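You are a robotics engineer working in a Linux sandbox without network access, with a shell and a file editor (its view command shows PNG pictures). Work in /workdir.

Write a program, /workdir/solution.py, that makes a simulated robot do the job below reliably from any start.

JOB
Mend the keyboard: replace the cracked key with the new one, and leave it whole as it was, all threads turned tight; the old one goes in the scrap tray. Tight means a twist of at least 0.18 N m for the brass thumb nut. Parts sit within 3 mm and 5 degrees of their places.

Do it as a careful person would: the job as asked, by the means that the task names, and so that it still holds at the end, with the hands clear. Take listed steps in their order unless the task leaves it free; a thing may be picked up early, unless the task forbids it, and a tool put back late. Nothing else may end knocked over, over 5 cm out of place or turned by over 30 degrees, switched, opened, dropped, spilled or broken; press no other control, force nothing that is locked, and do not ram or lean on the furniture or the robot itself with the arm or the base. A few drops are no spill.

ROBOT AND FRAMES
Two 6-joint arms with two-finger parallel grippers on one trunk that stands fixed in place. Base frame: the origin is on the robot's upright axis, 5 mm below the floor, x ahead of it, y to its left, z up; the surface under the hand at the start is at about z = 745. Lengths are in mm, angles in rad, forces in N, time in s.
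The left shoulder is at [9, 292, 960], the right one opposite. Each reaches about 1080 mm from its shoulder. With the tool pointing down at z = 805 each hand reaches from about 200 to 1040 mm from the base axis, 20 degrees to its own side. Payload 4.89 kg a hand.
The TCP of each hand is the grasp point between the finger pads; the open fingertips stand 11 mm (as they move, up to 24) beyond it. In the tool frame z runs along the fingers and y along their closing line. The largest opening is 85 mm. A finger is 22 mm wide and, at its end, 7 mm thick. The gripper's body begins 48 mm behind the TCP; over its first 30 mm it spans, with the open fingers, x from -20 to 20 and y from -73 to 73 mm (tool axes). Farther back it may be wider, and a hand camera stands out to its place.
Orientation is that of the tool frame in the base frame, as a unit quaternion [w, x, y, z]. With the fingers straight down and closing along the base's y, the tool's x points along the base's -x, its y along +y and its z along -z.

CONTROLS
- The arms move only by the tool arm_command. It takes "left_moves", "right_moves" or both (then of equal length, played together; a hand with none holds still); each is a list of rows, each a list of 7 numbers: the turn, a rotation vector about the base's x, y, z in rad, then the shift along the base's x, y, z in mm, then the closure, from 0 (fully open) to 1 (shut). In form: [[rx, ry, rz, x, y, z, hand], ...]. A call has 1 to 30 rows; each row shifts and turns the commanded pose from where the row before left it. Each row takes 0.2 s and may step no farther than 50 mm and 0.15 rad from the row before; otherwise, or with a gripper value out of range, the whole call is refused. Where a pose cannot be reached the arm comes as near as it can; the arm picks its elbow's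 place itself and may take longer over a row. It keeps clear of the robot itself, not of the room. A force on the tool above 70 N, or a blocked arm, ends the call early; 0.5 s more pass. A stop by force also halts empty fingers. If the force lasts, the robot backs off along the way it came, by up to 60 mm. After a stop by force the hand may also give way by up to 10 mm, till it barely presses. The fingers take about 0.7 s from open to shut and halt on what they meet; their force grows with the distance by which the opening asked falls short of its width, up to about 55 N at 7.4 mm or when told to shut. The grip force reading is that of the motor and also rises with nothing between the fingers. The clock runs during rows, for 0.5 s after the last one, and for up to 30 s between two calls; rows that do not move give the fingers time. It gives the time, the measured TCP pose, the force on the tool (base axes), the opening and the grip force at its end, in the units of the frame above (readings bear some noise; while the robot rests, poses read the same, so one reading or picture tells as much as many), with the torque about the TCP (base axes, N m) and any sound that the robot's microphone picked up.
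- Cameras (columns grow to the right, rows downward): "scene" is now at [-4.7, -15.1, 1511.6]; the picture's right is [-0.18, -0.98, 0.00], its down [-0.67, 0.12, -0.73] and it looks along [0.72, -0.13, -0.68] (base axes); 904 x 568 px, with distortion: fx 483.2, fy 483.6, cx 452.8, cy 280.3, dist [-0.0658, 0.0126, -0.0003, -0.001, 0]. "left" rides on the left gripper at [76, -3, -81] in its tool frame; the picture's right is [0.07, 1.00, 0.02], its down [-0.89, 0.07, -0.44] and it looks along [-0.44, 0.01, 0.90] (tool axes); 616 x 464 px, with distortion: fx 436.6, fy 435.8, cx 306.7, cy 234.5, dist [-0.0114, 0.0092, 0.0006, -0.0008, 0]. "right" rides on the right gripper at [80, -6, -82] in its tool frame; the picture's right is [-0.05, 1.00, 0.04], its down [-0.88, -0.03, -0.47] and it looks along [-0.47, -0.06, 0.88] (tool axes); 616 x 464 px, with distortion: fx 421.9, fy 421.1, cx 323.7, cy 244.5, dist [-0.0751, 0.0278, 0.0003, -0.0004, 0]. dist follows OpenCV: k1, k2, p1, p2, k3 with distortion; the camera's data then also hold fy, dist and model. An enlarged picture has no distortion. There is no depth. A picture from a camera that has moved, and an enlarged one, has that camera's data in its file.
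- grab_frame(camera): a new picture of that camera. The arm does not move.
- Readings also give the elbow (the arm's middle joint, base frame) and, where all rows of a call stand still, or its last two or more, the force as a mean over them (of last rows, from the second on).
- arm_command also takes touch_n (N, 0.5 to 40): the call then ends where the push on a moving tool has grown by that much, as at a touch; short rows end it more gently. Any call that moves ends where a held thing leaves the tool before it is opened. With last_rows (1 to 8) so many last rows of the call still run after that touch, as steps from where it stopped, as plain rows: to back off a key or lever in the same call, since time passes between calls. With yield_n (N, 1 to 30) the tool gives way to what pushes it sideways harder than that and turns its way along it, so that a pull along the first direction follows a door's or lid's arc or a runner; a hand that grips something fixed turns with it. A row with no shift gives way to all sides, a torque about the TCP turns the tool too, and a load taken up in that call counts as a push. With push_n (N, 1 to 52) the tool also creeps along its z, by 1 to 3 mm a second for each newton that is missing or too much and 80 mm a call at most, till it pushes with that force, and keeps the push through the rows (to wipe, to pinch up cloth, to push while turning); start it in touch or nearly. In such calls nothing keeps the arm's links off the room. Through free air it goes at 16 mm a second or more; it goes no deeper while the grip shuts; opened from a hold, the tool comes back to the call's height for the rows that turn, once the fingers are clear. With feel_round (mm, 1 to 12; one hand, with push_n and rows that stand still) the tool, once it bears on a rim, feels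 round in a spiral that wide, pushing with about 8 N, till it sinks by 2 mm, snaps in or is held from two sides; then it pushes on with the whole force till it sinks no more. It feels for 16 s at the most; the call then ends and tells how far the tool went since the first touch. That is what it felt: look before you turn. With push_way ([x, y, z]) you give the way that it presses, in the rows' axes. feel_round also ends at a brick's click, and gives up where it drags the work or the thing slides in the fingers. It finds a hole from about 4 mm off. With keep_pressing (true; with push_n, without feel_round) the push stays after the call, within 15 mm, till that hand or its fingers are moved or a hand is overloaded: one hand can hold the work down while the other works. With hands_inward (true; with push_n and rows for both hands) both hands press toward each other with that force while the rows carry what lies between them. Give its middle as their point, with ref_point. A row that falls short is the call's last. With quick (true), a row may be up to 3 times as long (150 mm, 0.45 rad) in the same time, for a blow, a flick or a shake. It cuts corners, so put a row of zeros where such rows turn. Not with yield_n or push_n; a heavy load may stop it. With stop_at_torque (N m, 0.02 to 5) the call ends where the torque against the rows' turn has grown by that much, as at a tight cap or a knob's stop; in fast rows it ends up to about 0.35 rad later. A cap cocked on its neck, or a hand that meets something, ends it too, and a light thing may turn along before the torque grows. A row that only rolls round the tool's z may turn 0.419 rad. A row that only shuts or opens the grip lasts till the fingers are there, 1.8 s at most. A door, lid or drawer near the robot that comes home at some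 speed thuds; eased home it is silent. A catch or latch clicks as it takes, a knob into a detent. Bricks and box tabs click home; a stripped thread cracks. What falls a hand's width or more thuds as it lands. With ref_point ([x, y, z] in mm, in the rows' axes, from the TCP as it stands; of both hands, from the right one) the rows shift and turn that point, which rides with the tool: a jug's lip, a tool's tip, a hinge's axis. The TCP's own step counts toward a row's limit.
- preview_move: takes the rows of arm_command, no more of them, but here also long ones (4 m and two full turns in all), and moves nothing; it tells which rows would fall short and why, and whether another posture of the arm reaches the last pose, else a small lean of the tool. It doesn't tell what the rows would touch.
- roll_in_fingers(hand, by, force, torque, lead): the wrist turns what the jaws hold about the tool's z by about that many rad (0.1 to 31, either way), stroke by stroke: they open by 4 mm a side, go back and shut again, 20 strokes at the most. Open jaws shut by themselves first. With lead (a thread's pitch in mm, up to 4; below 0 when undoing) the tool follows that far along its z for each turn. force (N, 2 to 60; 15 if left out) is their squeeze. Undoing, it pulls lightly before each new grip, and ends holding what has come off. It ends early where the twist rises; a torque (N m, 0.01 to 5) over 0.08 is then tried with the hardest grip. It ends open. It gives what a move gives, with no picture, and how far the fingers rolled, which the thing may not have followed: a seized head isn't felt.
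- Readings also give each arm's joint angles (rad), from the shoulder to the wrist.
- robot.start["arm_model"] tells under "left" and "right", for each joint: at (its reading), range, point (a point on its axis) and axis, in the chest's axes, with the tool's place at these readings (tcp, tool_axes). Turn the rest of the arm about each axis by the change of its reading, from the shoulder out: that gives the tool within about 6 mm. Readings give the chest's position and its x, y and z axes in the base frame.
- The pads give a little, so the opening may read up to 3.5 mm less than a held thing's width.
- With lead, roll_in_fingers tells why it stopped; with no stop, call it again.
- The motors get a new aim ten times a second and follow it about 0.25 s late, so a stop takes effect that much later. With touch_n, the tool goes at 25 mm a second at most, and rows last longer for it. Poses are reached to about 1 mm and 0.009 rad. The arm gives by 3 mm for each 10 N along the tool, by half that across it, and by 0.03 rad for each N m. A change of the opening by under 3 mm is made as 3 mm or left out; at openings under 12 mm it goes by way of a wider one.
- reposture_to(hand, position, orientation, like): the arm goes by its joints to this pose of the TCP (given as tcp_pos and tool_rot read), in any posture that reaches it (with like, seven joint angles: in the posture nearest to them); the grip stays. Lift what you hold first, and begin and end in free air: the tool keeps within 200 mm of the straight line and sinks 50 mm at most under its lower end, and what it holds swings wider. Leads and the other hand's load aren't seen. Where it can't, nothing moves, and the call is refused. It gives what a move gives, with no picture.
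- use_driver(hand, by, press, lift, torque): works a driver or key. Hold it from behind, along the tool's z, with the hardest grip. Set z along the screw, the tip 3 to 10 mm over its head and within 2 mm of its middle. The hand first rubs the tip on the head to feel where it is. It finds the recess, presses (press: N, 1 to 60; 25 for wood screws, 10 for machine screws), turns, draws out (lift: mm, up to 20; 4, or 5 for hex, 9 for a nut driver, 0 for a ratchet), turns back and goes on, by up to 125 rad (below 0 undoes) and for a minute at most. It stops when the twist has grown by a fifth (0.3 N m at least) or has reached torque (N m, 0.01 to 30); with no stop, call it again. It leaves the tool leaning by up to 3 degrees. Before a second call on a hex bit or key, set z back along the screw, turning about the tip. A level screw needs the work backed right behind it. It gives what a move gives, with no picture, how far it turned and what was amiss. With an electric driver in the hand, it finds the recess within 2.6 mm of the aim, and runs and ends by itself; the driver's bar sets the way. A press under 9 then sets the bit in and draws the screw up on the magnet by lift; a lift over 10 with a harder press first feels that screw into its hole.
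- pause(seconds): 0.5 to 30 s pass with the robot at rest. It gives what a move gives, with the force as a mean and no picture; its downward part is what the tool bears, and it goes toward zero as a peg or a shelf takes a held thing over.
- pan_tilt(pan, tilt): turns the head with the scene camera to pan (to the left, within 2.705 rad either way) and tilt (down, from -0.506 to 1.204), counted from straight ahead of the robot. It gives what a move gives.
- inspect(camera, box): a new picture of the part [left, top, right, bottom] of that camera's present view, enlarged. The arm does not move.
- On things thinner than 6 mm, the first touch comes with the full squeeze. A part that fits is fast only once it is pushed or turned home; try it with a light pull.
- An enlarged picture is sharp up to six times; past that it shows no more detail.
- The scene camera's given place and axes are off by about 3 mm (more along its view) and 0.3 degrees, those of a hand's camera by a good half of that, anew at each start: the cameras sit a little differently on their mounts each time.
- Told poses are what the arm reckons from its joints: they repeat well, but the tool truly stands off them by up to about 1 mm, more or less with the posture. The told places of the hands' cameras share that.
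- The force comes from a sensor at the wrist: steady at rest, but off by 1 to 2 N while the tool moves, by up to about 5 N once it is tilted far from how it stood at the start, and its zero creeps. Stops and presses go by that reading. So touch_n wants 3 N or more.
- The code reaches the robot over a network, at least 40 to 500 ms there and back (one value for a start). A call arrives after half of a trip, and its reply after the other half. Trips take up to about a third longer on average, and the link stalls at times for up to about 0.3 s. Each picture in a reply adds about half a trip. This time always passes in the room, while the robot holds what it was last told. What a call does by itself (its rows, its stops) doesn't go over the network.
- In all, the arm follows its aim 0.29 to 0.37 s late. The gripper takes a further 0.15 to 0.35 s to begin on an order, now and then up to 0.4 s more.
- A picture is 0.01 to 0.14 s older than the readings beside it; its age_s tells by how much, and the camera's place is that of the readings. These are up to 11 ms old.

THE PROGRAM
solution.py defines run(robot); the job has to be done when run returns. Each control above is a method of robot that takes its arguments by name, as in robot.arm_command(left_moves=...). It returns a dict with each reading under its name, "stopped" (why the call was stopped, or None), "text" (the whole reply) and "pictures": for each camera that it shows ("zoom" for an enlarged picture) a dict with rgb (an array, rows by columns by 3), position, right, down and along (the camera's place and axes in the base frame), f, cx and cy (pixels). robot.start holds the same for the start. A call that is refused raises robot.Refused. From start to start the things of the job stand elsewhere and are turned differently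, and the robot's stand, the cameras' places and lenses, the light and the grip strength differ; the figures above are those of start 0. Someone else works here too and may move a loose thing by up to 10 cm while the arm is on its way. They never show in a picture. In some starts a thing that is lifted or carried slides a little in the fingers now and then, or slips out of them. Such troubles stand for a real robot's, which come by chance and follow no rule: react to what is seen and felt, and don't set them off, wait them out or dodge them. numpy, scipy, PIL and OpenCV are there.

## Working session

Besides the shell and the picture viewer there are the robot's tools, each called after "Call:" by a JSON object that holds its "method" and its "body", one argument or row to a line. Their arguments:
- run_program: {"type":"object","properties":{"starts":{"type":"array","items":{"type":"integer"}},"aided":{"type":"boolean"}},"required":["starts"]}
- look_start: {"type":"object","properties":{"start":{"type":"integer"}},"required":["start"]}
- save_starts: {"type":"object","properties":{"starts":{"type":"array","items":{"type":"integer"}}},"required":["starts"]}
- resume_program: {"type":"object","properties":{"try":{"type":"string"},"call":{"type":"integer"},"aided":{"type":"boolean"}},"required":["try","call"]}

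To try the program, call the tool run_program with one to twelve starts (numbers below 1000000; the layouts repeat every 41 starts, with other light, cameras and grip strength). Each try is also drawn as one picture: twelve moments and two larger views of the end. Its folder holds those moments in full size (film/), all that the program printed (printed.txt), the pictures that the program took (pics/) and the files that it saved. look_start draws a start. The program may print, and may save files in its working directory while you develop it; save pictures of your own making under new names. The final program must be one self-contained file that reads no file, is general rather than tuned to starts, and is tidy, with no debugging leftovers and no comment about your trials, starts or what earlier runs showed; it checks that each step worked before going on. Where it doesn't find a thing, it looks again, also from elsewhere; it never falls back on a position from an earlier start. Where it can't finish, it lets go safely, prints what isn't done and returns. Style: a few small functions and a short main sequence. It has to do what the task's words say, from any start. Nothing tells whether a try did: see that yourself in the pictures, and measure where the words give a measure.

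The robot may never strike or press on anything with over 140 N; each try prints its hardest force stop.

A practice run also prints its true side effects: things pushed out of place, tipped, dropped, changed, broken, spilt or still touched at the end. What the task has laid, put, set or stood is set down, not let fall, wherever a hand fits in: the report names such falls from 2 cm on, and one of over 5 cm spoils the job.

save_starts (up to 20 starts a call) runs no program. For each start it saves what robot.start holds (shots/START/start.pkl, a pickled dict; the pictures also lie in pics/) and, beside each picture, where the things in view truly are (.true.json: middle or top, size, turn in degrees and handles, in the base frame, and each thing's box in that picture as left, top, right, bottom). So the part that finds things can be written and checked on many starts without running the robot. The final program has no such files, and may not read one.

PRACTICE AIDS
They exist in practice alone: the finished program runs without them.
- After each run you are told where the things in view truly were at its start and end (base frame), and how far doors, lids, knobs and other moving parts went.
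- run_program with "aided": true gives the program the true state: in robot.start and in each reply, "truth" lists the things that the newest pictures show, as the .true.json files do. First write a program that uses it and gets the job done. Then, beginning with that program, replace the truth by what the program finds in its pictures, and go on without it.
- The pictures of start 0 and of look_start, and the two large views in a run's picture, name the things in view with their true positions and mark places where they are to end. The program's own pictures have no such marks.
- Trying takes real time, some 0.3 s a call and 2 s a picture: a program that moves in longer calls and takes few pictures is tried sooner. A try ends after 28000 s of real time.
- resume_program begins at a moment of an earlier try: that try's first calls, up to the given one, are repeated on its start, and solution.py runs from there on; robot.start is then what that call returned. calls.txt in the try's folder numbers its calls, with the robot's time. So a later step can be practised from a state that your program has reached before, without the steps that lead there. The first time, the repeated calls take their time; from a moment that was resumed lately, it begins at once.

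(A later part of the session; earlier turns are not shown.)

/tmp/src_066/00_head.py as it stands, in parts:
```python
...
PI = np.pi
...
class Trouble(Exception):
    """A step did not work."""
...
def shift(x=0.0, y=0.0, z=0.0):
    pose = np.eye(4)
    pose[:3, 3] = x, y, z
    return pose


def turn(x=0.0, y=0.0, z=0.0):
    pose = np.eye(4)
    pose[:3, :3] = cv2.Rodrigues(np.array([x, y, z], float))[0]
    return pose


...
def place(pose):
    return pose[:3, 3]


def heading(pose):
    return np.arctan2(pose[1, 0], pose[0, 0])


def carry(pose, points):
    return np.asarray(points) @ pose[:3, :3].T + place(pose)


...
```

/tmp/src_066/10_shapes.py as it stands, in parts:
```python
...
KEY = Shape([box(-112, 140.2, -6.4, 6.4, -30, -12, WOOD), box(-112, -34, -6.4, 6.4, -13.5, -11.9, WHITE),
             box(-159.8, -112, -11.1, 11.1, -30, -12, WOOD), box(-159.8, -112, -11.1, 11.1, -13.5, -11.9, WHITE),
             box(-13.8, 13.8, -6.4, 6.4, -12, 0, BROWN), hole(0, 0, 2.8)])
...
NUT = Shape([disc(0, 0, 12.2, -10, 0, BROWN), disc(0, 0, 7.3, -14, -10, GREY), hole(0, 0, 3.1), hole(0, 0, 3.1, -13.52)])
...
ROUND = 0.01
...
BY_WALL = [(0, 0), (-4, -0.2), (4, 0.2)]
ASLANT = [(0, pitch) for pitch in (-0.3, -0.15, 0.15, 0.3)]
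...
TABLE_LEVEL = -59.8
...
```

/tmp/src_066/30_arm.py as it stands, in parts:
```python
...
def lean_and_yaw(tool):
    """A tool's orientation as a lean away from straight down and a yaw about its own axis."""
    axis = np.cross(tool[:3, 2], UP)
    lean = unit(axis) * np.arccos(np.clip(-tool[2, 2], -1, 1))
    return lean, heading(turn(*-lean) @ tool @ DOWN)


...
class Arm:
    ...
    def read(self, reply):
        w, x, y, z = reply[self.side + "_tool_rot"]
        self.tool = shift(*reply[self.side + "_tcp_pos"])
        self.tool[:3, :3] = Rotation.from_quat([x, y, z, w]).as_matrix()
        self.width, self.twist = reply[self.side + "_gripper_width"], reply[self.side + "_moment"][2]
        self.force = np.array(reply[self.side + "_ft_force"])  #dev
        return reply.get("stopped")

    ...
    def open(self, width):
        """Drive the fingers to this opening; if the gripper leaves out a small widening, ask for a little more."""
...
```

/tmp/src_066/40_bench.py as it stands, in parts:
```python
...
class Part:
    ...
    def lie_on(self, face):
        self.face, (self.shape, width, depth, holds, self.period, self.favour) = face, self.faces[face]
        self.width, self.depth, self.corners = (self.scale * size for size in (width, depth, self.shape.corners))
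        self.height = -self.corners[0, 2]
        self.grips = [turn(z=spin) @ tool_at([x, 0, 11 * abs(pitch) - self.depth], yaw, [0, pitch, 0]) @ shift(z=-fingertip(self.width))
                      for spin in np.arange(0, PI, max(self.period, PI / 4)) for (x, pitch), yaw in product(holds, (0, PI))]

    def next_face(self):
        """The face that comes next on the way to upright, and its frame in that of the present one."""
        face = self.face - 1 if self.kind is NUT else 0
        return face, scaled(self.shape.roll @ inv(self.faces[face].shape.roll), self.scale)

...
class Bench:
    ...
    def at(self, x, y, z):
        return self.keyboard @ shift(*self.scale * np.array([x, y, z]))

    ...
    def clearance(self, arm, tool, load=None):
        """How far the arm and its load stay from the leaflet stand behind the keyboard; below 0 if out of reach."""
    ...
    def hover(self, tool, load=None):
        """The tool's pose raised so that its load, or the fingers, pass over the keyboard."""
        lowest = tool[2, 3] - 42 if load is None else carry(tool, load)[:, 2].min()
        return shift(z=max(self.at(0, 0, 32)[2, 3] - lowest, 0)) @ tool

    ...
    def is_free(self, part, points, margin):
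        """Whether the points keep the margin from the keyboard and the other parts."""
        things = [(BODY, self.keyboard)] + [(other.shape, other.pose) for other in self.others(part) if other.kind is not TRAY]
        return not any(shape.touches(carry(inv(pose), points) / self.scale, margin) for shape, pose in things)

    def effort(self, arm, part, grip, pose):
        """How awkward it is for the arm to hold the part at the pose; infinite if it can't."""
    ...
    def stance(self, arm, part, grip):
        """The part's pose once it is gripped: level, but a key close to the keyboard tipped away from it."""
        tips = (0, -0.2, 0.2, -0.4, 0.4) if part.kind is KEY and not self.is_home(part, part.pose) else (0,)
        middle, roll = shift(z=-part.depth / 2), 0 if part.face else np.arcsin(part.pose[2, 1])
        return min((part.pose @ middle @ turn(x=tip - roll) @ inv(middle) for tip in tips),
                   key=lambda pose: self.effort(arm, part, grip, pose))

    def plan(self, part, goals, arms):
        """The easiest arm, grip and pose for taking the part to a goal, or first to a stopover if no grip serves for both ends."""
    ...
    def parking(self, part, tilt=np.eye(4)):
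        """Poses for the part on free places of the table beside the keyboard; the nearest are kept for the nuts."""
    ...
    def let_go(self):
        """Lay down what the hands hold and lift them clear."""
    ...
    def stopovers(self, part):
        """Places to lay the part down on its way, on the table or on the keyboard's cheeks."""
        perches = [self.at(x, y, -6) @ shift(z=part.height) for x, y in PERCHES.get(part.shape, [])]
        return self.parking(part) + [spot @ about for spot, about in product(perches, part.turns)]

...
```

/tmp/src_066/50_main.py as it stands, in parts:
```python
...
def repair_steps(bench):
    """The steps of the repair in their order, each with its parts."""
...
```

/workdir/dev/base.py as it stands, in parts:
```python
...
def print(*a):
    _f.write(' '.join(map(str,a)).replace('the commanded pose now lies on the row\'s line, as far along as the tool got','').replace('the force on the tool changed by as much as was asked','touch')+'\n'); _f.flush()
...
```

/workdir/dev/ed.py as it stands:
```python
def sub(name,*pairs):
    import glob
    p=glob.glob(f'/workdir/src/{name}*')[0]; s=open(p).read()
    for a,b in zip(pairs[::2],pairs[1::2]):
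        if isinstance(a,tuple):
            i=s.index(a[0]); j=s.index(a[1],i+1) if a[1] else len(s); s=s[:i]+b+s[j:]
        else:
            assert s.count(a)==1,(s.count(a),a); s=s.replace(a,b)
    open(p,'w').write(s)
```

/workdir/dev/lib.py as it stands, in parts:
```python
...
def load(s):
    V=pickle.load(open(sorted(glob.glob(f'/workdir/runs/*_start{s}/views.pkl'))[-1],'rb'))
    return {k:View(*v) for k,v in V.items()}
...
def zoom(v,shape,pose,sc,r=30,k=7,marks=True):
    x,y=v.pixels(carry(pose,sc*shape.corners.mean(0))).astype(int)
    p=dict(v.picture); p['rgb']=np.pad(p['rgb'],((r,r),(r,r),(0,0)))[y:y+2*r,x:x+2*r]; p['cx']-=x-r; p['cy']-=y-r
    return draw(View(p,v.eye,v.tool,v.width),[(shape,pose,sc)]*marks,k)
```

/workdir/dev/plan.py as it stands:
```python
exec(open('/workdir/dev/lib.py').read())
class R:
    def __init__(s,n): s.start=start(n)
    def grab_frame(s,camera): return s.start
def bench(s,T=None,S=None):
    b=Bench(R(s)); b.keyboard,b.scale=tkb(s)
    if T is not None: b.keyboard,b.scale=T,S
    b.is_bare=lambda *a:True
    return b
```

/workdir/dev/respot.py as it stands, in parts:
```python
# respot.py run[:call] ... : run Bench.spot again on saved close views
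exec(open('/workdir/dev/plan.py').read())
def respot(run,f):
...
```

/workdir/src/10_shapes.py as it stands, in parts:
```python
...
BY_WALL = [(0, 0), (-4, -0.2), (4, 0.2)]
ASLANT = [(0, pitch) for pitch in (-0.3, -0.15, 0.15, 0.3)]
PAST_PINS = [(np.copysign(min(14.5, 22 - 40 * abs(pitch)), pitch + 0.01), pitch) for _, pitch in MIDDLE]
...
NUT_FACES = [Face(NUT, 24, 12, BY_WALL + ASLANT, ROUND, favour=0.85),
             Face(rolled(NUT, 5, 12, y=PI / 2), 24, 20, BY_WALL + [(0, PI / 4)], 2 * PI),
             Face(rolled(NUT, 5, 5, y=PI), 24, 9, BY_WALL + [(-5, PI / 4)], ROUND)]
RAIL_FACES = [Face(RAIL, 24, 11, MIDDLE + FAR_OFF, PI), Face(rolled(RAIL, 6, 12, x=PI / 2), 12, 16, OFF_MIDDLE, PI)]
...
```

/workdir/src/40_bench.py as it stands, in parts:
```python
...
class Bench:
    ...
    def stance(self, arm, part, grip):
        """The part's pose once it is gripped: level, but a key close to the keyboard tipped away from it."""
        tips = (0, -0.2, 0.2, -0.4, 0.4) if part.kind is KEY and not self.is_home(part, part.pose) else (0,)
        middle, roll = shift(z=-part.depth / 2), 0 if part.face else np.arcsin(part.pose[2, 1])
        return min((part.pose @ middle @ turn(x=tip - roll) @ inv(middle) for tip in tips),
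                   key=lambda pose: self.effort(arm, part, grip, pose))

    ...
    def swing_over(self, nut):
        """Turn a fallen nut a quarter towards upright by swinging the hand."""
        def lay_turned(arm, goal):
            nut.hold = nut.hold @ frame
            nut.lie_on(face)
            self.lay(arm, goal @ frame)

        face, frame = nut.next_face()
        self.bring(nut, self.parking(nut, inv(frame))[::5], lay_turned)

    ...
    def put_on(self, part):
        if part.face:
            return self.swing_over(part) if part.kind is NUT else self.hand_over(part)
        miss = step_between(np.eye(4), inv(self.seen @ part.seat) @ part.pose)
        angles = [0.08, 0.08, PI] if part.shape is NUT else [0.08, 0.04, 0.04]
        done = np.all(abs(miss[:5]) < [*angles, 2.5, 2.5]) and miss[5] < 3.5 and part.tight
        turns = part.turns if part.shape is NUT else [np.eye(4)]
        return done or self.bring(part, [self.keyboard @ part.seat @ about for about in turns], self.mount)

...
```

View /tmp/b.png

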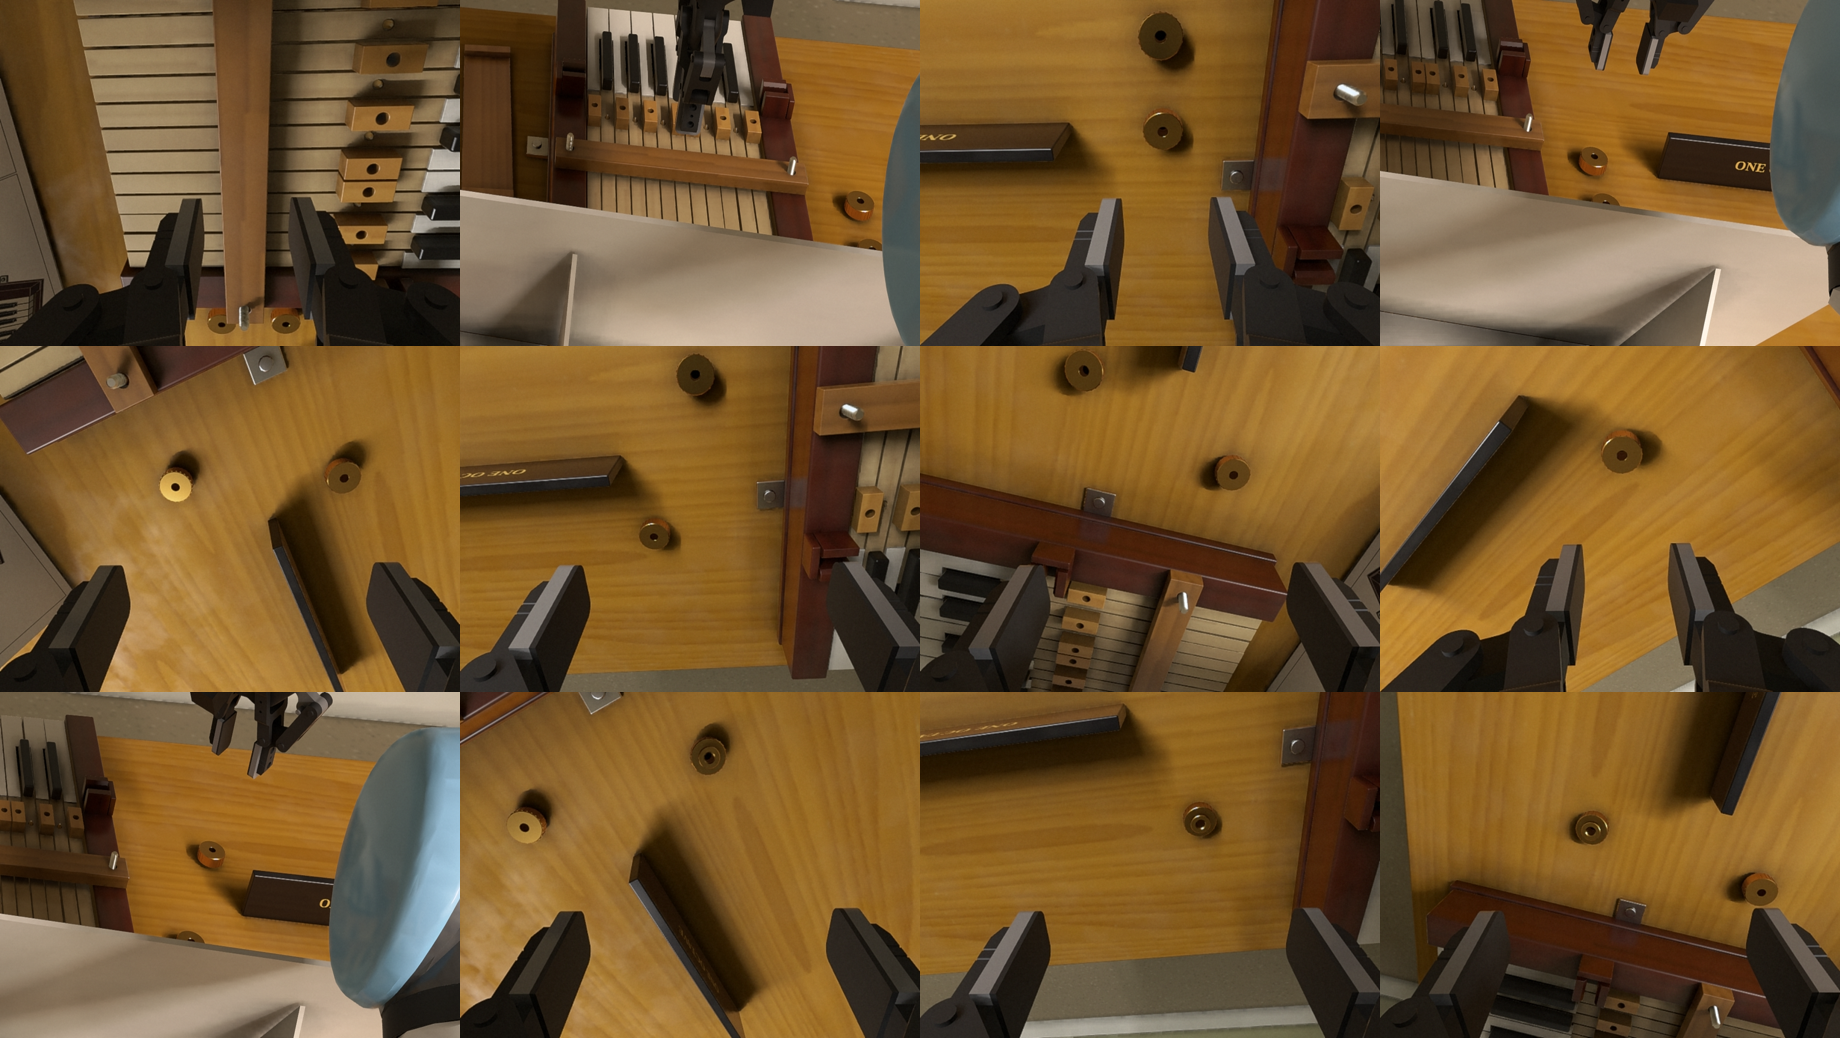

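View /tmp/ends066.png

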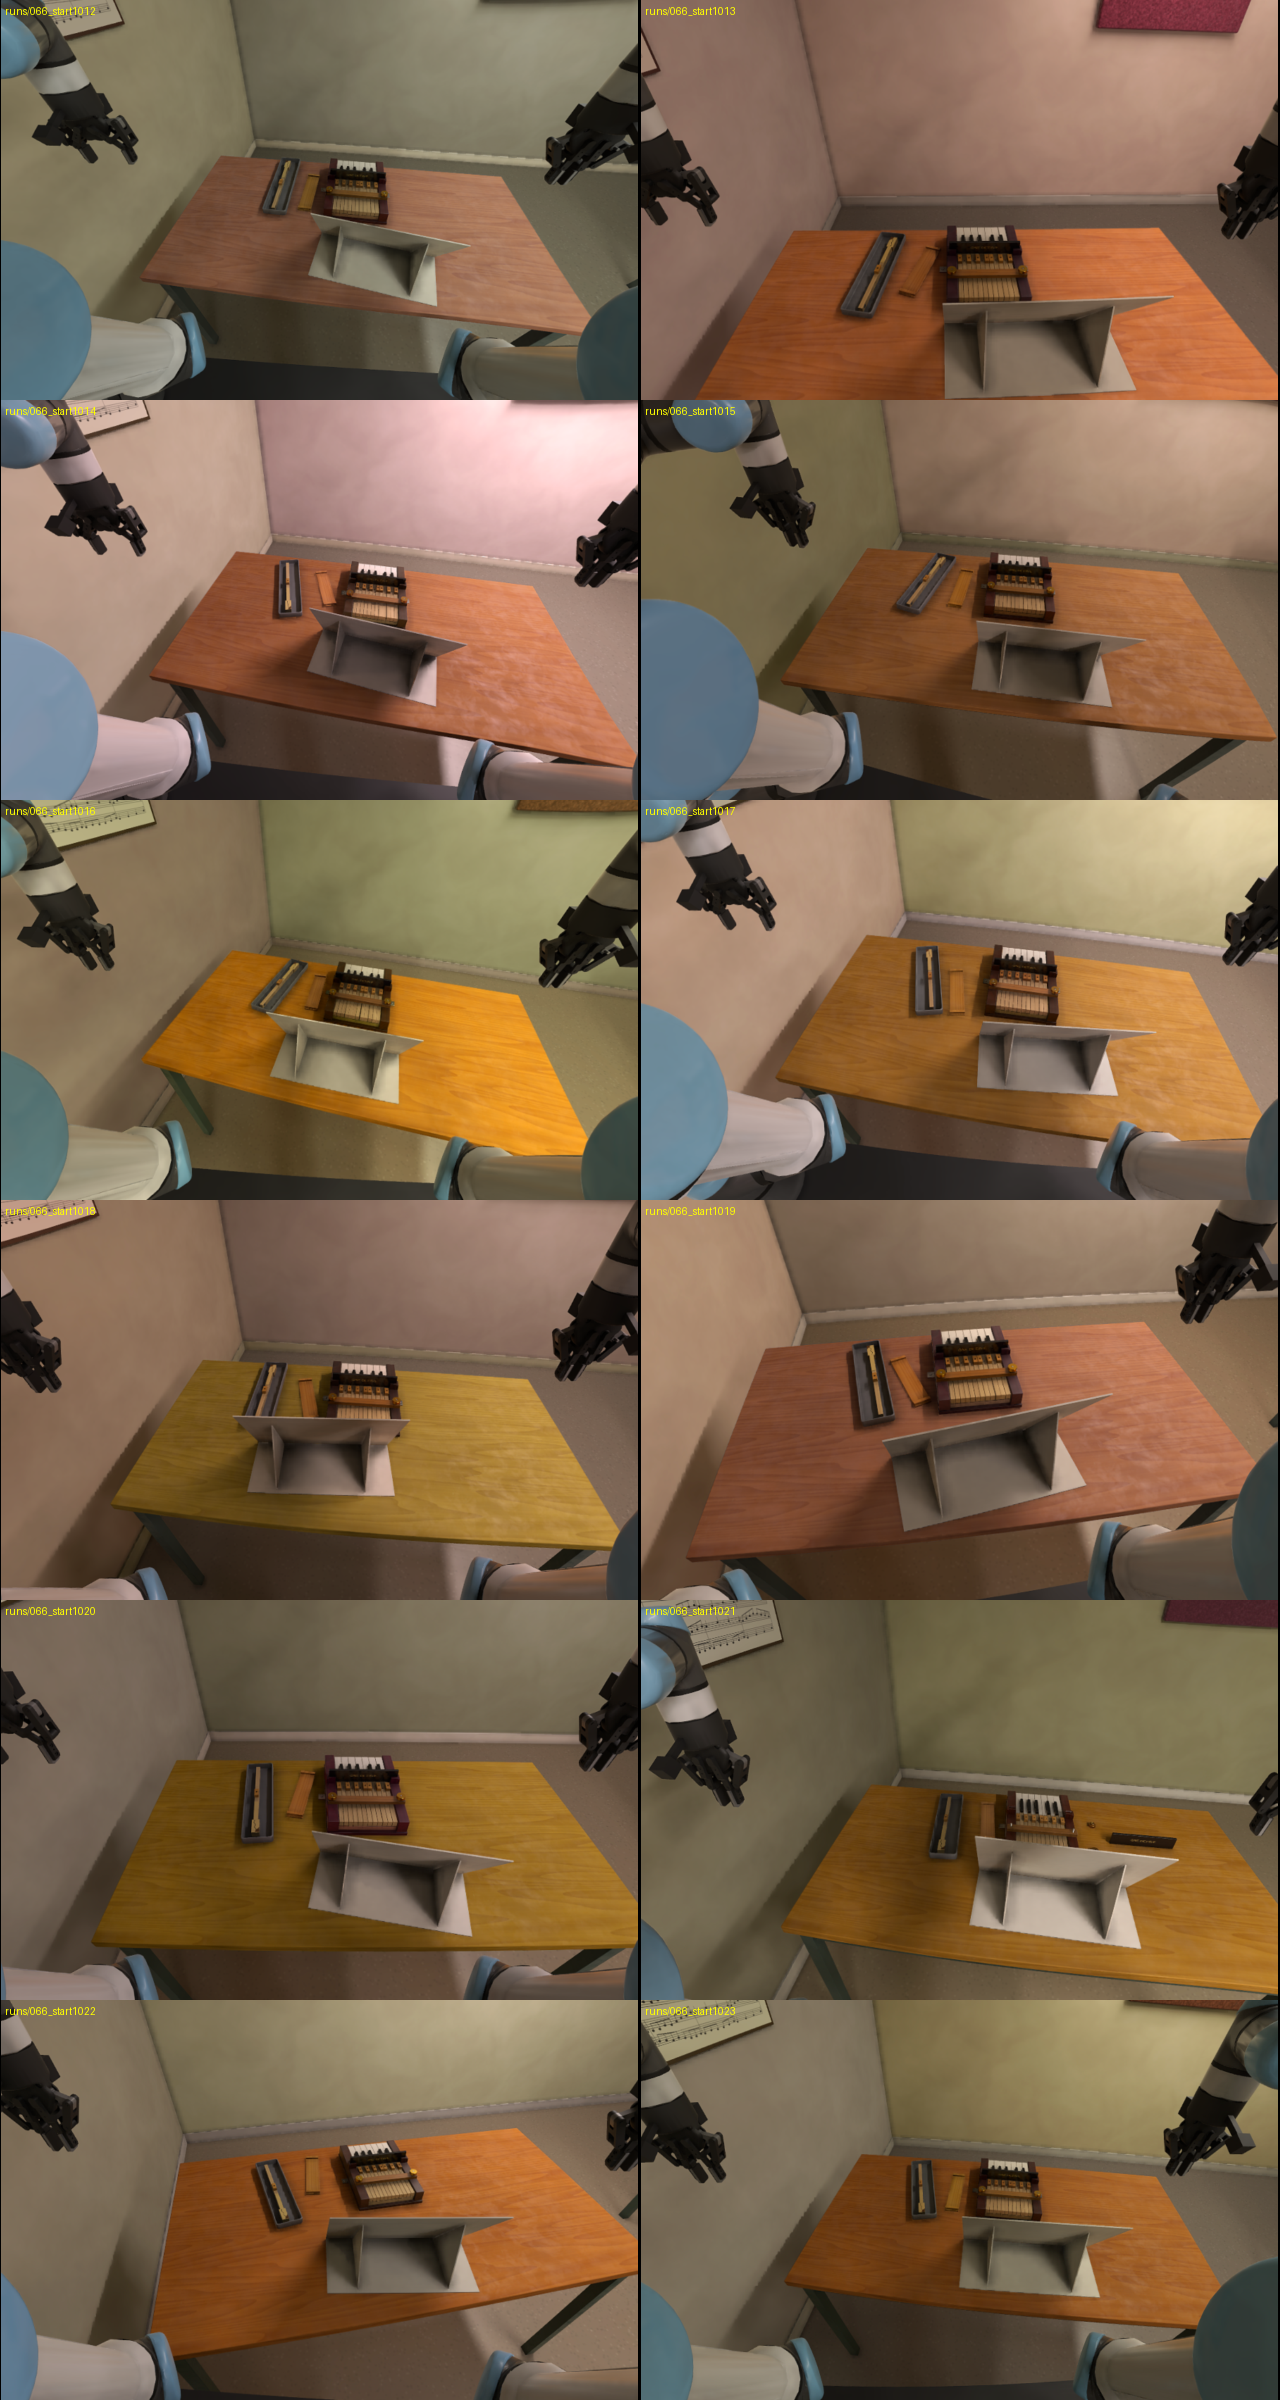

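```bash
cd /workdir && cat > /tmp/t3.py <<'E'
exec(open('/workdir/dev/plan.py').read())
b=bench(1021); b.seen=b.keyboard
print(place(b.keyboard),heading(b.keyboard),b.scale)
steps=repair_steps(b)
for part, c in zip(b.parts, ([889,-531,767],[981,-381,751],[838,-359,751])):
    part.pose = shift(*c) @ turn(z=heading(b.keyboard)) @ shift(z=part.height / 2); part.screwed = False
b.parts[4].known=False
nut=b.parts[1]; nut.lie_on(2)
print(nut.height, place(inv(b.keyboard)@nut.pose), b.at(0,0,TABLE_LEVEL)[2,3])
nut.pose[2,3]=b.at(0,0,TABLE_LEVEL)[2,3]+nut.height
face,frame=nut.next_face()
allg=b.parking(nut, inv(frame))
for goals in allg[::5],allg:
  print(len(goals))
  for arm in b.arms[1:]:
    for i,g in enumerate(nut.grips):
        e=b.effort(arm,nut,g,b.stance(arm,nut,g))
        eg=min(b.effort(arm,nut,g,x) for x in goals)
        es=min(b.effort(arm,nut,g,x) for x in b.stopovers(nut))
        print(arm.side,i,'lean',lean_and_yaw(nut.pose@g)[0],'start %.0f goal %.0f stop %.0f'%(e,eg,es))
E
python3 /tmp/t3.py
```

```text
[ 864.17 -177.09  804.87] 1.5361482528045467 1.0166666666666666
10.187 [-199.74 -123.83  -46.74] 744.074761904762
8
right 0 lean [ 0. -0.  0.] start inf goal inf stop 32
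right 1 lean [-0.  0.  0.] start inf goal inf stop 32
right 2 lean [ 0.2  -0.01  0.  ] start inf goal inf stop 54
right 3 lean [ 0.2  -0.01  0.  ] start inf goal inf stop 54
right 4 lean [-0.2   0.01  0.  ] start inf goal inf stop 54
right 5 lean [-0.2   0.01  0.  ] start inf goal inf stop 54
right 6 lean [-0.78  0.03  0.  ] start inf goal inf stop 75
right 7 lean [-0.78  0.03  0.  ] start inf goal inf stop 153
right 8 lean [ 0.  0. -0.] start inf goal inf stop 32
right 9 lean [-0. -0.  0.] start inf goal inf stop 32
right 10 lean [ 0.15  0.14 -0.  ] start inf goal inf stop 121
right 11 lean [ 0.15  0.14 -0.  ] start inf goal inf stop 120
right 12 lean [-0.15 -0.14  0.  ] start 618 goal inf stop 120
right 13 lean [-0.15 -0.14  0.  ] start 616 goal inf stop 121
right 14 lean [-0.57 -0.54  0.  ] start inf goal inf stop 352
right 15 lean [-0.57 -0.54  0.  ] start inf goal inf stop 810
right 16 lean [ 0.  0. -0.] start inf goal inf stop 32
right 17 lean [-0. -0.  0.] start inf goal inf stop 32
right 18 lean [ 0.01  0.2  -0.  ] start inf goal inf stop 54
right 19 lean [ 0.01  0.2  -0.  ] start inf goal inf stop 54
right 20 lean [-0.01 -0.2   0.  ] start inf goal inf stop 54
right 21 lean [-0.01 -0.2   0.  ] start 353 goal inf stop 54
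right 22 lean [-0.03 -0.78  0.  ] start inf goal inf stop 75
right 23 lean [-0.03 -0.78  0.  ] start inf goal inf stop 153
right 24 lean [-0.  0.  0.] start inf goal inf stop 32
right 25 lean [ 0. -0.  0.] start inf goal inf stop 32
right 26 lean [-0.14  0.15  0.  ] start inf goal inf stop 121
right 27 lean [-0.14  0.15  0.  ] start inf goal inf stop 120
right 28 lean [ 0.14 -0.15  0.  ] start 456 goal inf stop 120
right 29 lean [ 0.14 -0.15  0.  ] start 455 goal inf stop 121
right 30 lean [ 0.54 -0.57  0.  ] start inf goal inf stop 352
right 31 lean [ 0.54 -0.57  0.  ] start inf goal inf stop 810
40
right 0 lean [ 0. -0.  0.] start inf goal inf stop 32
right 1 lean [-0.  0.  0.] start inf goal inf stop 32
right 2 lean [ 0.2  -0.01  0.  ] start inf goal inf stop 54
right 3 lean [ 0.2  -0.01  0.  ] start inf goal inf stop 54
right 4 lean [-0.2   0.01  0.  ] start inf goal inf stop 54
right 5 lean [-0.2   0.01  0.  ] start inf goal inf stop 54
right 6 lean [-0.78  0.03  0.  ] start inf goal 148 stop 75
right 7 lean [-0.78  0.03  0.  ] start inf goal 70 stop 153
right 8 lean [ 0.  0. -0.] start inf goal inf stop 32
right 9 lean [-0. -0.  0.] start inf goal inf stop 32
right 10 lean [ 0.15  0.14 -0.  ] start inf goal inf stop 121
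right 11 lean [ 0.15  0.14 -0.  ] start inf goal inf stop 120
right 12 lean [-0.15 -0.14  0.  ] start 618 goal inf stop 120
right 13 lean [-0.15 -0.14  0.  ] start 616 goal inf stop 121
right 14 lean [-0.57 -0.54  0.  ] start inf goal inf stop 352
right 15 lean [-0.57 -0.54  0.  ] start inf goal inf stop 810
right 16 lean [ 0.  0. -0.] start inf goal inf stop 32
right 17 lean [-0. -0.  0.] start inf goal inf stop 32
right 18 lean [ 0.01  0.2  -0.  ] start inf goal inf stop 54
right 19 lean [ 0.01  0.2  -0.  ] start inf goal inf stop 54
right 20 lean [-0.01 -0.2   0.  ] start inf goal inf stop 54
right 21 lean [-0.01 -0.2   0.  ] start 353 goal inf stop 54
right 22 lean [-0.03 -0.78  0.  ] start inf goal inf stop 75
right 23 lean [-0.03 -0.78  0.  ] start inf goal inf stop 153
right 24 lean [-0.  0.  0.] start inf goal inf stop 32
right 25 lean [ 0. -0.  0.] start inf goal inf stop 32
right 26 lean [-0.14  0.15  0.  ] start inf goal inf stop 121
right 27 lean [-0.14  0.15  0.  ] start inf goal inf stop 120
right 28 lean [ 0.14 -0.15  0.  ] start 456 goal inf stop 120
right 29 lean [ 0.14 -0.15  0.  ] start 455 goal inf stop 121
right 30 lean [ 0.54 -0.57  0.  ] start inf goal inf stop 352
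right 31 lean [ 0.54 -0.57  0.  ] start inf goal inf stop 810
```

```bash
cd /workdir && cat dev/dry.py; nproc; grep -h "slipped" runs/0[4-6]*/printed.txt | sort | uniq -c; grep -l "slipped" runs/0[4-6]*/printed.txt | wc -l
```

```text
exec(open('/workdir/dev/plan.py').read())
from multiprocessing import Pool
TR=pickle.load(open('/workdir/dev/trays.pkl','rb'))
def dry(a):
    s,D,S,o=a; t0=time.process_time()
    b=bench(s,D,S); b.seen=b.keyboard; out=[]
    To,So=tkb(o)
    def rel(P): Q=inv(To)@P; Q[:3,3]*=b.scale/So; return D@Q
    def locate(p):
        if not p.known: p.pose,p.known=rel(TR[o][p.shape is KEY]),True
    def take(arm,part,grip):
        arm.load=part; part.hold=inv(grip); st=b.stance(arm,part,grip)
        lean=norm(lean_and_yaw(grip)[0])
        out.append('%s%s%s%d%s'%(part.name[0:3],arm.side[0].upper(),'(%.2f%s)'%(lean,'v'*int(grip[2,0]<-.45)) if lean>.5 or lean>.01 and part.kind is NUT else '',b.clearance(arm,st@grip),'~'*int(abs(st[2,1])>.1)))
    def lay(arm,goal):
        p=arm.load; p.pose=goal; p.tight=True; arm.load=None; out[-1]+='/%d'%b.clearance(arm,goal@inv(p.hold))
    b.locate,b.take,b.lay,b.mount=locate,take,lay,lay
    b.find_keyboard=b.calibrate=b.let_go=b.carry_over=b.confirm=b.look=lambda *a:True
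    global persist
    def persist(b,step,*parts):
        for _ in range(5):
            for p in parts: b.locate(p)
            if step(*parts): return
        raise Trouble("loop")
    try:
        for st in repair_steps(b): persist(b,*st)
        r=''
    except Trouble as t: r='!!!! '+str(t)
    return ' '.join(map(str,(s,o,place(b.at(0,-72,0)).round()[:2],'%d'%np.degrees(heading(D)),' '.join(out),r,'%ds'%(time.process_time()-t0))))
def at(x,y,deg,S=1.03): return shift(x,y,800)@turn(z=np.radians(deg))@shift(0,72*S),S
if __name__=='__main__':
    cases=eval(sys.argv[1])
    with Pool(2) as p:
        for r in p.imap(dry,cases): print(r,flush=True)
2
      5 Mishap: the cracked key slipped out of the fingers.
      1 Mishap: the name board slipped out of the fingers.
      5 Mishap: the new key slipped out of the fingers.
      4 Mishap: the stop rail slipped out of the fingers.
      3 Mishap: the thumb nut slipped out of the fingers.
17
```

```bash
cd /workdir && cat > dev/cover.py <<'E'
exec(open('/workdir/dev/plan.py').read())
from multiprocessing import Pool
def one(a):
    s,which,n=a; r=np.random.default_rng(s*10+which)
    b=bench(s); b.seen=b.keyboard; out=[]; res=[]
    def take(arm,part,grip):
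        arm.load=part; part.hold=inv(grip); part.screwed=False; st=b.stance(arm,part,grip)
        out.append(b.effort(arm,part,grip,st))
    def lay(arm,goal):
        p=arm.load; p.pose=goal; p.tight=True; arm.load=None; out.append(b.effort(arm,p,inv(p.hold),goal))
    def carry_over(arm,goal): arm.load.pose=goal
    b.take,b.lay,b.mount,b.carry_over=take,lay,lay,carry_over
    for arm in b.arms:
        arm.move=lambda *a,**k:None
        def op(w,arm=arm): arm.width=part.width
        arm.open=op
    def per(step,*parts):
        for _ in range(9):
            if any(a.load for a in b.arms): b.let_go()
            if step(*parts): return
        raise Trouble("loop")
    steps=repair_steps(b)
    for st in steps[:3]: per(*st)
    if which==5: per(*steps[3])
    b.parts[4].known=False
    part=b.parts[which]
    for k in range(n):
        part.lie_on(k%len(part.faces)); face=part.face; part.known=True
        while True:
            side=1 if which==5 else -1
            x,y,h=side*r.uniform(125,300),r.uniform(-200,40),r.uniform(0,2*PI)
            part.pose=b.at(x,y,TABLE_LEVEL)@turn(z=0 if part.period==ROUND else h)@shift(z=part.height)
            if b.is_free(part,carry(part.pose,b.scale*part.shape.points),0): break
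        del out[:]; t0=time.process_time()
        for arm in b.arms: arm.load=None
        try: per(b.put_on,part); e=max(out); msg=''
        except Trouble as t: e=np.inf; msg=str(t)[-12:]
        res.append((s,face,round(x),round(y),round(h,1),e,len(out)//2,msg,round(time.process_time()-t0)))
    return res
if __name__=='__main__':
    which,n=int(sys.argv[1]),int(sys.argv[2]); layouts=eval(sys.argv[3])
    with Pool(2) as p: R=sum(p.map(one,[(s,which,n) for s in layouts],1),[])
    for f in sorted({x[1] for x in R}):
        E=np.array([x[5] for x in R if x[1]==f])
        print('face',f,'n',len(E),'inf',np.isinf(E).sum(),'>300',(E>300).sum(),'legs %.1f'%np.mean([x[6] for x in R if x[1]==f]),'cpu max',max(x[8] for x in R if x[1]==f))
    for x in R:
        if x[5]>300: print(*x[:5],'%.0f'%x[5],*x[6:],end=' | ')
E
time OMP_NUM_THREADS=1 python3 dev/cover.py 1 6 'range(0,41,2)'
```

```text
face 0 n 42 inf 0 >300 1 legs 1.2 cpu max 7
face 1 n 42 inf 7 >300 7 legs 2.3 cpu max 6
face 2 n 42 inf 5 >300 7 legs 4.2 cpu max 9
4 1 -270 4 2.2 inf 0 out of reach 0 | 4 2 -214 -55 2.1 inf 0 out of reach 1 | 4 1 -184 -97 3.7 inf 0 out of reach 0 | 4 2 -296 23 0.4 inf 0 out of reach 1 | 12 1 -227 -58 5.0 inf 0 out of reach 1 | 20 2 -135 -155 3.2 inf 0 out of reach 1 | 22 2 -177 -152 0.6 400 5  4 | 22 2 -221 -190 0.4 400 5  4 | 26 1 -137 -87 4.6 inf 0 out of reach 0 | 38 1 -229 2 2.0 inf 0 out of reach 0 | 38 2 -202 35 0.7 inf 0 out of reach 1 | 38 0 -242 -120 3.1 560 2  5 | 38 1 -267 -154 3.6 inf 0 out of reach 0 | 38 2 -284 -95 0.9 inf 0 out of reach 1 | 40 1 -270 1 3.4 inf 0 out of reach 0 | 
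real	4m4.084s
user	7m55.595s
sys	0m0.104s
```

```bash
cd /workdir && python3 - <<'E'
exec(open('dev/ed.py').read())
sub('10',"24, 20, BY_WALL + [(0, PI / 4)], 2 * PI)","24, 20, BY_WALL + ASLANT + [(0, PI / 4)], 2 * PI)",
 "24, 9, BY_WALL + [(-5, PI / 4)], ROUND)","24, 9, BY_WALL + ASLANT + [(-5, PI / 4)], ROUND)")
sub('40',"self.parking(nut, inv(frame))[::5]","self.parking(nut, inv(frame))")
E
time OMP_NUM_THREADS=1 python3 dev/cover.py 1 6 'range(0,41,2)'
```

```text
face 0 n 42 inf 0 >300 1 legs 1.2 cpu max 7
face 1 n 42 inf 4 >300 7 legs 2.5 cpu max 8
face 2 n 42 inf 1 >300 5 legs 4.7 cpu max 20
4 1 -270 4 2.2 495 3  2 | 4 2 -214 -55 2.1 495 5  11 | 4 1 -184 -97 3.7 495 3  2 | 4 2 -296 23 0.4 495 5  11 | 12 1 -227 -58 5.0 inf 0 out of reach 2 | 20 2 -135 -155 3.2 inf 0 out of reach 5 | 26 1 -137 -87 4.6 inf 0 out of reach 1 | 38 1 -229 2 2.0 669 4  7 | 38 2 -202 35 0.7 669 7  20 | 38 0 -242 -120 3.1 560 2  5 | 38 1 -267 -154 3.6 inf 0 out of reach 1 | 38 2 -284 -95 0.9 669 6  16 | 40 1 -270 1 3.4 inf 0 out of reach 1 | 
real	7m22.634s
user	14m21.187s
sys	0m0.224s
```

```bash
cd /workdir && python3 - <<'E'
exec(open('dev/ed.py').read())
sub('10',"ASLANT = [(0, pitch) for pitch in (-0.3, -0.15, 0.15, 0.3)]","ASLANT = [(0, pitch) for pitch in (-0.3, -0.15, 0.15, 0.3)] + [(4, -0.5), (-4, 0.5)]")
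sub('40','''level, but a key close to the keyboard tipped away from it."""
        tips = (0, -0.2, 0.2, -0.4, 0.4) if part.kind is KEY and not''','''level, but a key or a nut on its rim tipped if the hand needs that."""
        rolls = part.kind is KEY or (part.kind is NUT and part.face == 1)
        tips = (0, -0.2, 0.2, -0.4, 0.4) if rolls and not''')
E
time OMP_NUM_THREADS=1 python3 dev/cover.py 1 6 '[4,12,20,26,38,40,37,31]'
```

```text
face 0 n 16 inf 2 >300 4 legs 2.4 cpu max 10
face 1 n 16 inf 4 >300 8 legs 2.2 cpu max 11
face 2 n 16 inf 4 >300 8 legs 3.9 cpu max 25
4 1 -270 4 2.2 416 3  3 | 4 2 -214 -55 2.1 454 5  15 | 4 1 -184 -97 3.7 416 3  3 | 4 2 -296 23 0.4 454 5  15 | 12 1 -227 -58 5.0 inf 0 out of reach 2 | 20 2 -135 -155 3.2 inf 0 out of reach 6 | 26 1 -137 -87 4.6 inf 0 out of reach 2 | 38 1 -229 2 2.0 669 4  9 | 38 2 -202 35 0.7 669 7  25 | 38 0 -242 -120 3.1 560 2  6 | 38 1 -267 -154 3.6 inf 0 out of reach 1 | 38 2 -284 -95 0.9 669 6  17 | 40 1 -270 1 3.4 inf 0 out of reach 1 | 37 0 -289 -189 0.9 601 2  5 | 37 2 -137 -145 3.6 inf 0 out of reach 5 | 31 0 -151 -65 4.0 inf 9 loop 8 | 31 1 -248 -168 5.0 502 3  2 | 31 2 -298 -180 1.2 inf 0 out of reach 4 | 31 0 -139 -50 6.1 inf 9 loop 8 | 31 2 -244 -187 5.7 inf 0 out of reach 4 | 
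real	3m52.383s
user	7m22.965s
sys	0m0.168s
```

```bash
cd /workdir && time OMP_NUM_THREADS=1 python3 dev/cover.py 5 6 'range(0,41,2)'
```

```text
face 0 n 42 inf 0 >300 0 legs 1.3 cpu max 1
face 1 n 42 inf 0 >300 0 legs 2.0 cpu max 1
face 2 n 42 inf 1 >300 1 legs 2.0 cpu max 1
26 2 132 -94 1.6 inf 0 out of reach 0 | 
real	3m0.997s
user	5m58.003s
sys	0m0.123s
```

```bash
cd /workdir && time OMP_NUM_THREADS=1 python3 dev/cover.py 0 6 'range(0,41,2)'; echo; time OMP_NUM_THREADS=1 python3 dev/cover.py 3 4 'range(0,41,2)'
```

```text
face 0 n 42 inf 0 >300 1 legs 1.0 cpu max 2
face 1 n 42 inf 1 >300 2 legs 2.0 cpu max 2
face 2 n 42 inf 5 >300 6 legs 1.8 cpu max 2
4 0 -237 -190 0.3 992 2  2 | 20 2 -145 -166 2.8 inf 0 out of reach 1 | 22 2 -126 -136 4.3 inf 0 out of reach 1 | 28 2 -128 -123 4.1 inf 0 out of reach 1 | 30 2 -126 -101 5.0 inf 0 out of reach 0 | 38 1 -217 -184 4.0 inf 0 out of reach 0 | 38 1 -244 -112 2.6 568 2  1 | 38 2 -242 -185 5.2 727 2  1 | 40 2 -130 -195 0.6 inf 0 out of reach 1 | 
face 0 n 42 inf 5 >300 5 legs 0.9 cpu max 2
face 1 n 42 inf 0 >300 2 legs 2.0 cpu max 2
4 0 -239 -189 0.1 inf 0 out of reach 1 | 18 0 -139 -15 4.7 inf 0 out of reach 2 | 36 0 -149 23 1.7 inf 0 out of reach 2 | 38 0 -209 -196 3.9 inf 0 out of reach 1 | 38 1 -233 -89 6.1 613 2  1 | 38 1 -265 -125 5.4 361 2  1 | 40 0 -156 25 1.7 inf 0 out of reach 1 | 
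real	2m46.935s
user	5m26.292s
sys	0m0.095s

real	2m28.924s
user	4m52.737s
sys	0m0.109s
```

```bash
cd /workdir && cat > /tmp/t4.py <<'E'
exec(open('/workdir/dev/plan.py').read())
def case(s,face,x,y,h,which=1):
    print('----',s,face,x,y,h)
    b=bench(s); b.seen=b.keyboard; V=[0]
    def take(arm,part,grip):
        arm.load=part; part.hold=inv(grip); part.screwed=False; st=b.stance(arm,part,grip)
        if V[0]: print('  take',arm.side,'face',part.face,'grip',place(grip),lean_and_yaw(st@grip)[0],'e %.0f'%b.effort(arm,part,grip,st),end=' ')
    def lay(arm,goal):
        p=arm.load; p.pose=goal; p.tight=True; arm.load=None
        if V[0]: print('-> ',place(inv(b.keyboard)@goal)/b.scale,'e %.0f'%b.effort(arm,p,inv(p.hold),goal))
    b.take,b.lay,b.mount=take,lay,lay
    def per(step,*parts):
        for _ in range(7):
            if step(*parts): return
        raise Trouble("loop")
    steps=repair_steps(b)
    for st in steps[:3]: per(*st)
    print('kb',place(b.keyboard),np.degrees(heading(b.keyboard)),[place(inv(b.keyboard)@p.pose)[:2]/b.scale for p in b.parts[:3]])
    b.parts[4].known=False; part=b.parts[which]; part.lie_on(face); V[0]=1
    part.pose=b.at(x,y,TABLE_LEVEL)@turn(z=0 if part.period==ROUND else h)@shift(z=part.height)
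    try: per(b.put_on,part)
    except Trouble as t:
        print(t, place(part.pose))
        for arm in b.arms:
            print(arm.side,'start',' '.join('%.0f'%b.effort(arm,part,g,b.stance(arm,part,g)) for g in part.grips))
            print(arm.side,'room',' '.join('%.0f'%b.clearance(arm,b.hover(part.pose@g)) for g in part.grips))
for c in eval(sys.argv[1]): case(*c)
E
python3 /tmp/t4.py '[(31,0,-151,-65,0),(12,1,-227,-58,5.0),(26,1,-137,-87,4.6),(40,1,-270,1,3.4),(38,1,-267,-154,3.6),(31,2,-244,-187,0),(20,2,-135,-155,0)]' | grep -v '^left' | cut -c1-330
```

```text
---- 31 0 -151 -65 0
kb [823.37  -6.38 810.76] 95.68746358391857 [array([-346.5,   21. ]), array([-180.,   21.]), array([-210.,  -35.])]
  take right face 0 grip [-7.45 -0.   13.78] [ 0.5   0.05 -0.  ] e 103 ->  [-98.    45.     8.02] e 50
  take right face 0 grip [-0.  -0.  11.2] [ 0. -0.  0.] e 16 ->  [-99.6   0.   20. ] e 17
  take right face 0 grip [-0.  -0.  11.2] [ 0. -0.  0.] e 17 ->  [-99.6   0.   20. ] e 17
  take right face 0 grip [-0.  -0.  11.2] [ 0. -0.  0.] e 17 ->  [-99.6   0.   20. ] e 17
  take right face 0 grip [-0.  -0.  11.2] [ 0. -0.  0.] e 17 ->  [-99.6   0.   20. ] e 17
  take right face 0 grip [-0.  -0.  11.2] [ 0. -0.  0.] e 17 ->  [-99.6   0.   20. ] e 17
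  take right face 0 grip [-0.  -0.  11.2] [ 0. -0.  0.] e 17 ->  [-99.6   0.   20. ] e 17
loop [ 833.8 -111.1  831.9]
right start 19 18 inf inf inf inf 319 318 169 168 168 168 318 318 inf inf inf inf 18 19 inf inf inf inf 323 324 168 169 168 169 318 319 inf inf inf inf 17 inf inf inf inf inf 326 inf 167 inf 167 inf inf inf inf inf inf inf 17 inf inf inf inf inf 322 inf 167 inf 168 inf inf inf inf inf inf inf
right room 66 66 65 65 63 63 59 59 68 68 63 63 59 59 41 41 47 47 66 66 56 56 58 58 49 49 59 59 67 67 45 45 28 28 -inf -inf 66 -inf 52 -inf 36 -inf 31 -inf 58 -inf 59 -inf -inf -inf -6 -inf -inf -inf 66 66 58 58 48 48 42 42 60 60 63 63 -inf -inf 4 4 -inf -inf
---- 12 1 -227 -58 5.0
kb [573.74 152.01 789.67] -75.51776699769546 [array([-346.5,  -63. ]), array([-180., -119.]), array([-180.,  -63.])]
the thumb nut or its place is out of reach [467.21 345.66 756.08]
right start inf inf inf inf inf inf inf inf inf inf inf inf inf inf inf inf inf inf inf inf
right room -inf -inf -inf -inf -inf -inf -inf -inf -inf -inf -inf -inf 177 179 -inf -inf 182 182 193 193
---- 26 1 -137 -87 4.6
kb [ 750.18 -113.26  806.33] 77.10172746033466 [array([-346.5,   21. ]), array([-180.,   21.]), array([-210.,  -35.])]
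the thumb nut or its place is out of reach [ 807.47 -274.89  768.72]
right start inf inf inf inf inf inf inf inf inf inf inf inf inf inf inf inf inf inf inf inf
right room 63 -inf 76 -inf 40 -inf 79 79 73 -inf 48 -inf 27 -inf 60 60 -13 -inf -inf -inf
---- 40 1 -270 1 3.4
kb [717.39  23.85 804.21] 100.40560287125435 [array([-346.5,   21. ]), array([-180.,  -35.]), array([-180.,  -91.])]
the thumb nut or its place is out of reach [ 769.15 -264.03  765.65]
right start inf inf inf inf inf inf inf inf inf inf inf inf inf inf inf inf inf inf inf inf
right room 81 81 73 73 89 89 68 68 75 75 86 86 88 88 55 55 76 76 53 53
---- 38 1 -267 -154 3.6
kb [ 817.05 -178.85  797.94] 103.37173225348447 [array([-496.5,   21. ]), array([-180.,   -7.]), array([-180.,  -63.])]
the thumb nut or its place is out of reach [1013.11 -386.56  764.95]
right start inf inf inf inf inf inf inf inf inf inf inf inf inf inf inf inf inf inf inf inf
right room -inf -inf -inf -inf -inf -inf -inf -inf -inf -inf -inf -inf -inf -inf -1 -1 -inf -inf -inf -inf
---- 31 2 -244 -187 0
kb [823.37  -6.38 810.76] 95.68746358391857 [array([-346.5,   21. ]), array([-180.,   21.]), array([-210.,  -35.])]
the thumb nut or its place is out of reach [1045.55 -243.35  758.16]
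right start inf inf inf inf inf inf inf inf inf inf inf inf inf inf inf inf inf inf inf inf inf inf inf inf inf inf inf inf inf inf inf inf inf inf inf inf inf inf inf inf inf inf inf inf inf inf inf inf inf inf inf inf inf inf inf inf inf 662 inf 550 inf inf inf inf inf inf inf inf inf inf inf inf inf inf inf inf inf inf inf in
right room -inf -inf -inf -inf -inf -inf -inf -inf -inf -inf -inf -inf -inf -inf -inf -inf -inf -inf -inf -inf -inf -inf -inf -inf -inf -inf -inf -inf -inf -inf -inf -inf -inf -inf -inf -inf -inf -inf -45 -45 -inf -inf -inf -inf -inf -inf -inf -inf -inf -inf -inf -inf -inf -inf -inf -inf -inf 2 -inf -11 -inf -inf -inf -inf -inf 
---- 20 2 -135 -155 0
kb [554.38 208.28 804.33] -77.89154595480521 [array([-346.5,  -63. ]), array([-180.,  -63.]), array([-180.,   -7.])]
the thumb nut or its place is out of reach [364.92 313.06 751.9 ]
right start inf inf inf inf inf inf inf inf inf inf inf inf inf inf inf inf inf inf inf inf inf inf inf inf inf inf inf inf inf inf inf inf inf inf inf inf inf inf inf inf inf inf inf inf inf inf inf inf inf inf inf inf inf inf inf inf inf inf inf inf inf inf inf inf inf inf inf inf inf inf inf inf inf inf inf inf inf inf inf in
right room -inf -inf -inf -inf 270 270 -inf -inf -inf -inf 270 270 270 270 -inf -inf 269 269 268 268 -inf -inf -inf -inf 262 231 278 278 -inf -inf 266 239 262 223 280 280 258 206 219 184 -inf -inf 281 267 -inf -inf 281 277 276 256 -inf -inf -inf -inf 284 284 -inf -inf -inf -inf -inf -inf 278 -inf -inf -inf 278 -inf 274 -inf -inf
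```

```bash
cd /workdir && python3 - <<'E'
exec(open('dev/ed.py').read())
sub('40',"[0.08, 0.08, PI] if part.shape is NUT","[0.08, 0.08, np.inf] if part.shape is NUT")
E
python3 - <<'E'
import glob,json
for f in sorted(glob.glob('/workdir/runs/066_start1021/pics/*zoom.json'))[:17]: print(f[-13:-10], round(json.load(open(f))['f']), end=' | ')
for s in 'left','right': print(s,json.load(open(f'/workdir/runs/066_start1021/pics/000_{s}.json'))['f'])
E
tail -3 runs/066_start1021/calls.txt
```

```text
009 433 | 012 450 | 015 450 | 018 450 | 021 450 | 023 450 | 026 450 | 031 382 | 034 382 | 037 382 | 040 1781 | 044 450 | 045 2328 | 057 450 | 058 2142 | 062 450 | 063 2269 | left 401.5
right 470.9
243 1038.4 s arm_command
244 1038.6 s inspect
245 1064.4 s arm_command
```

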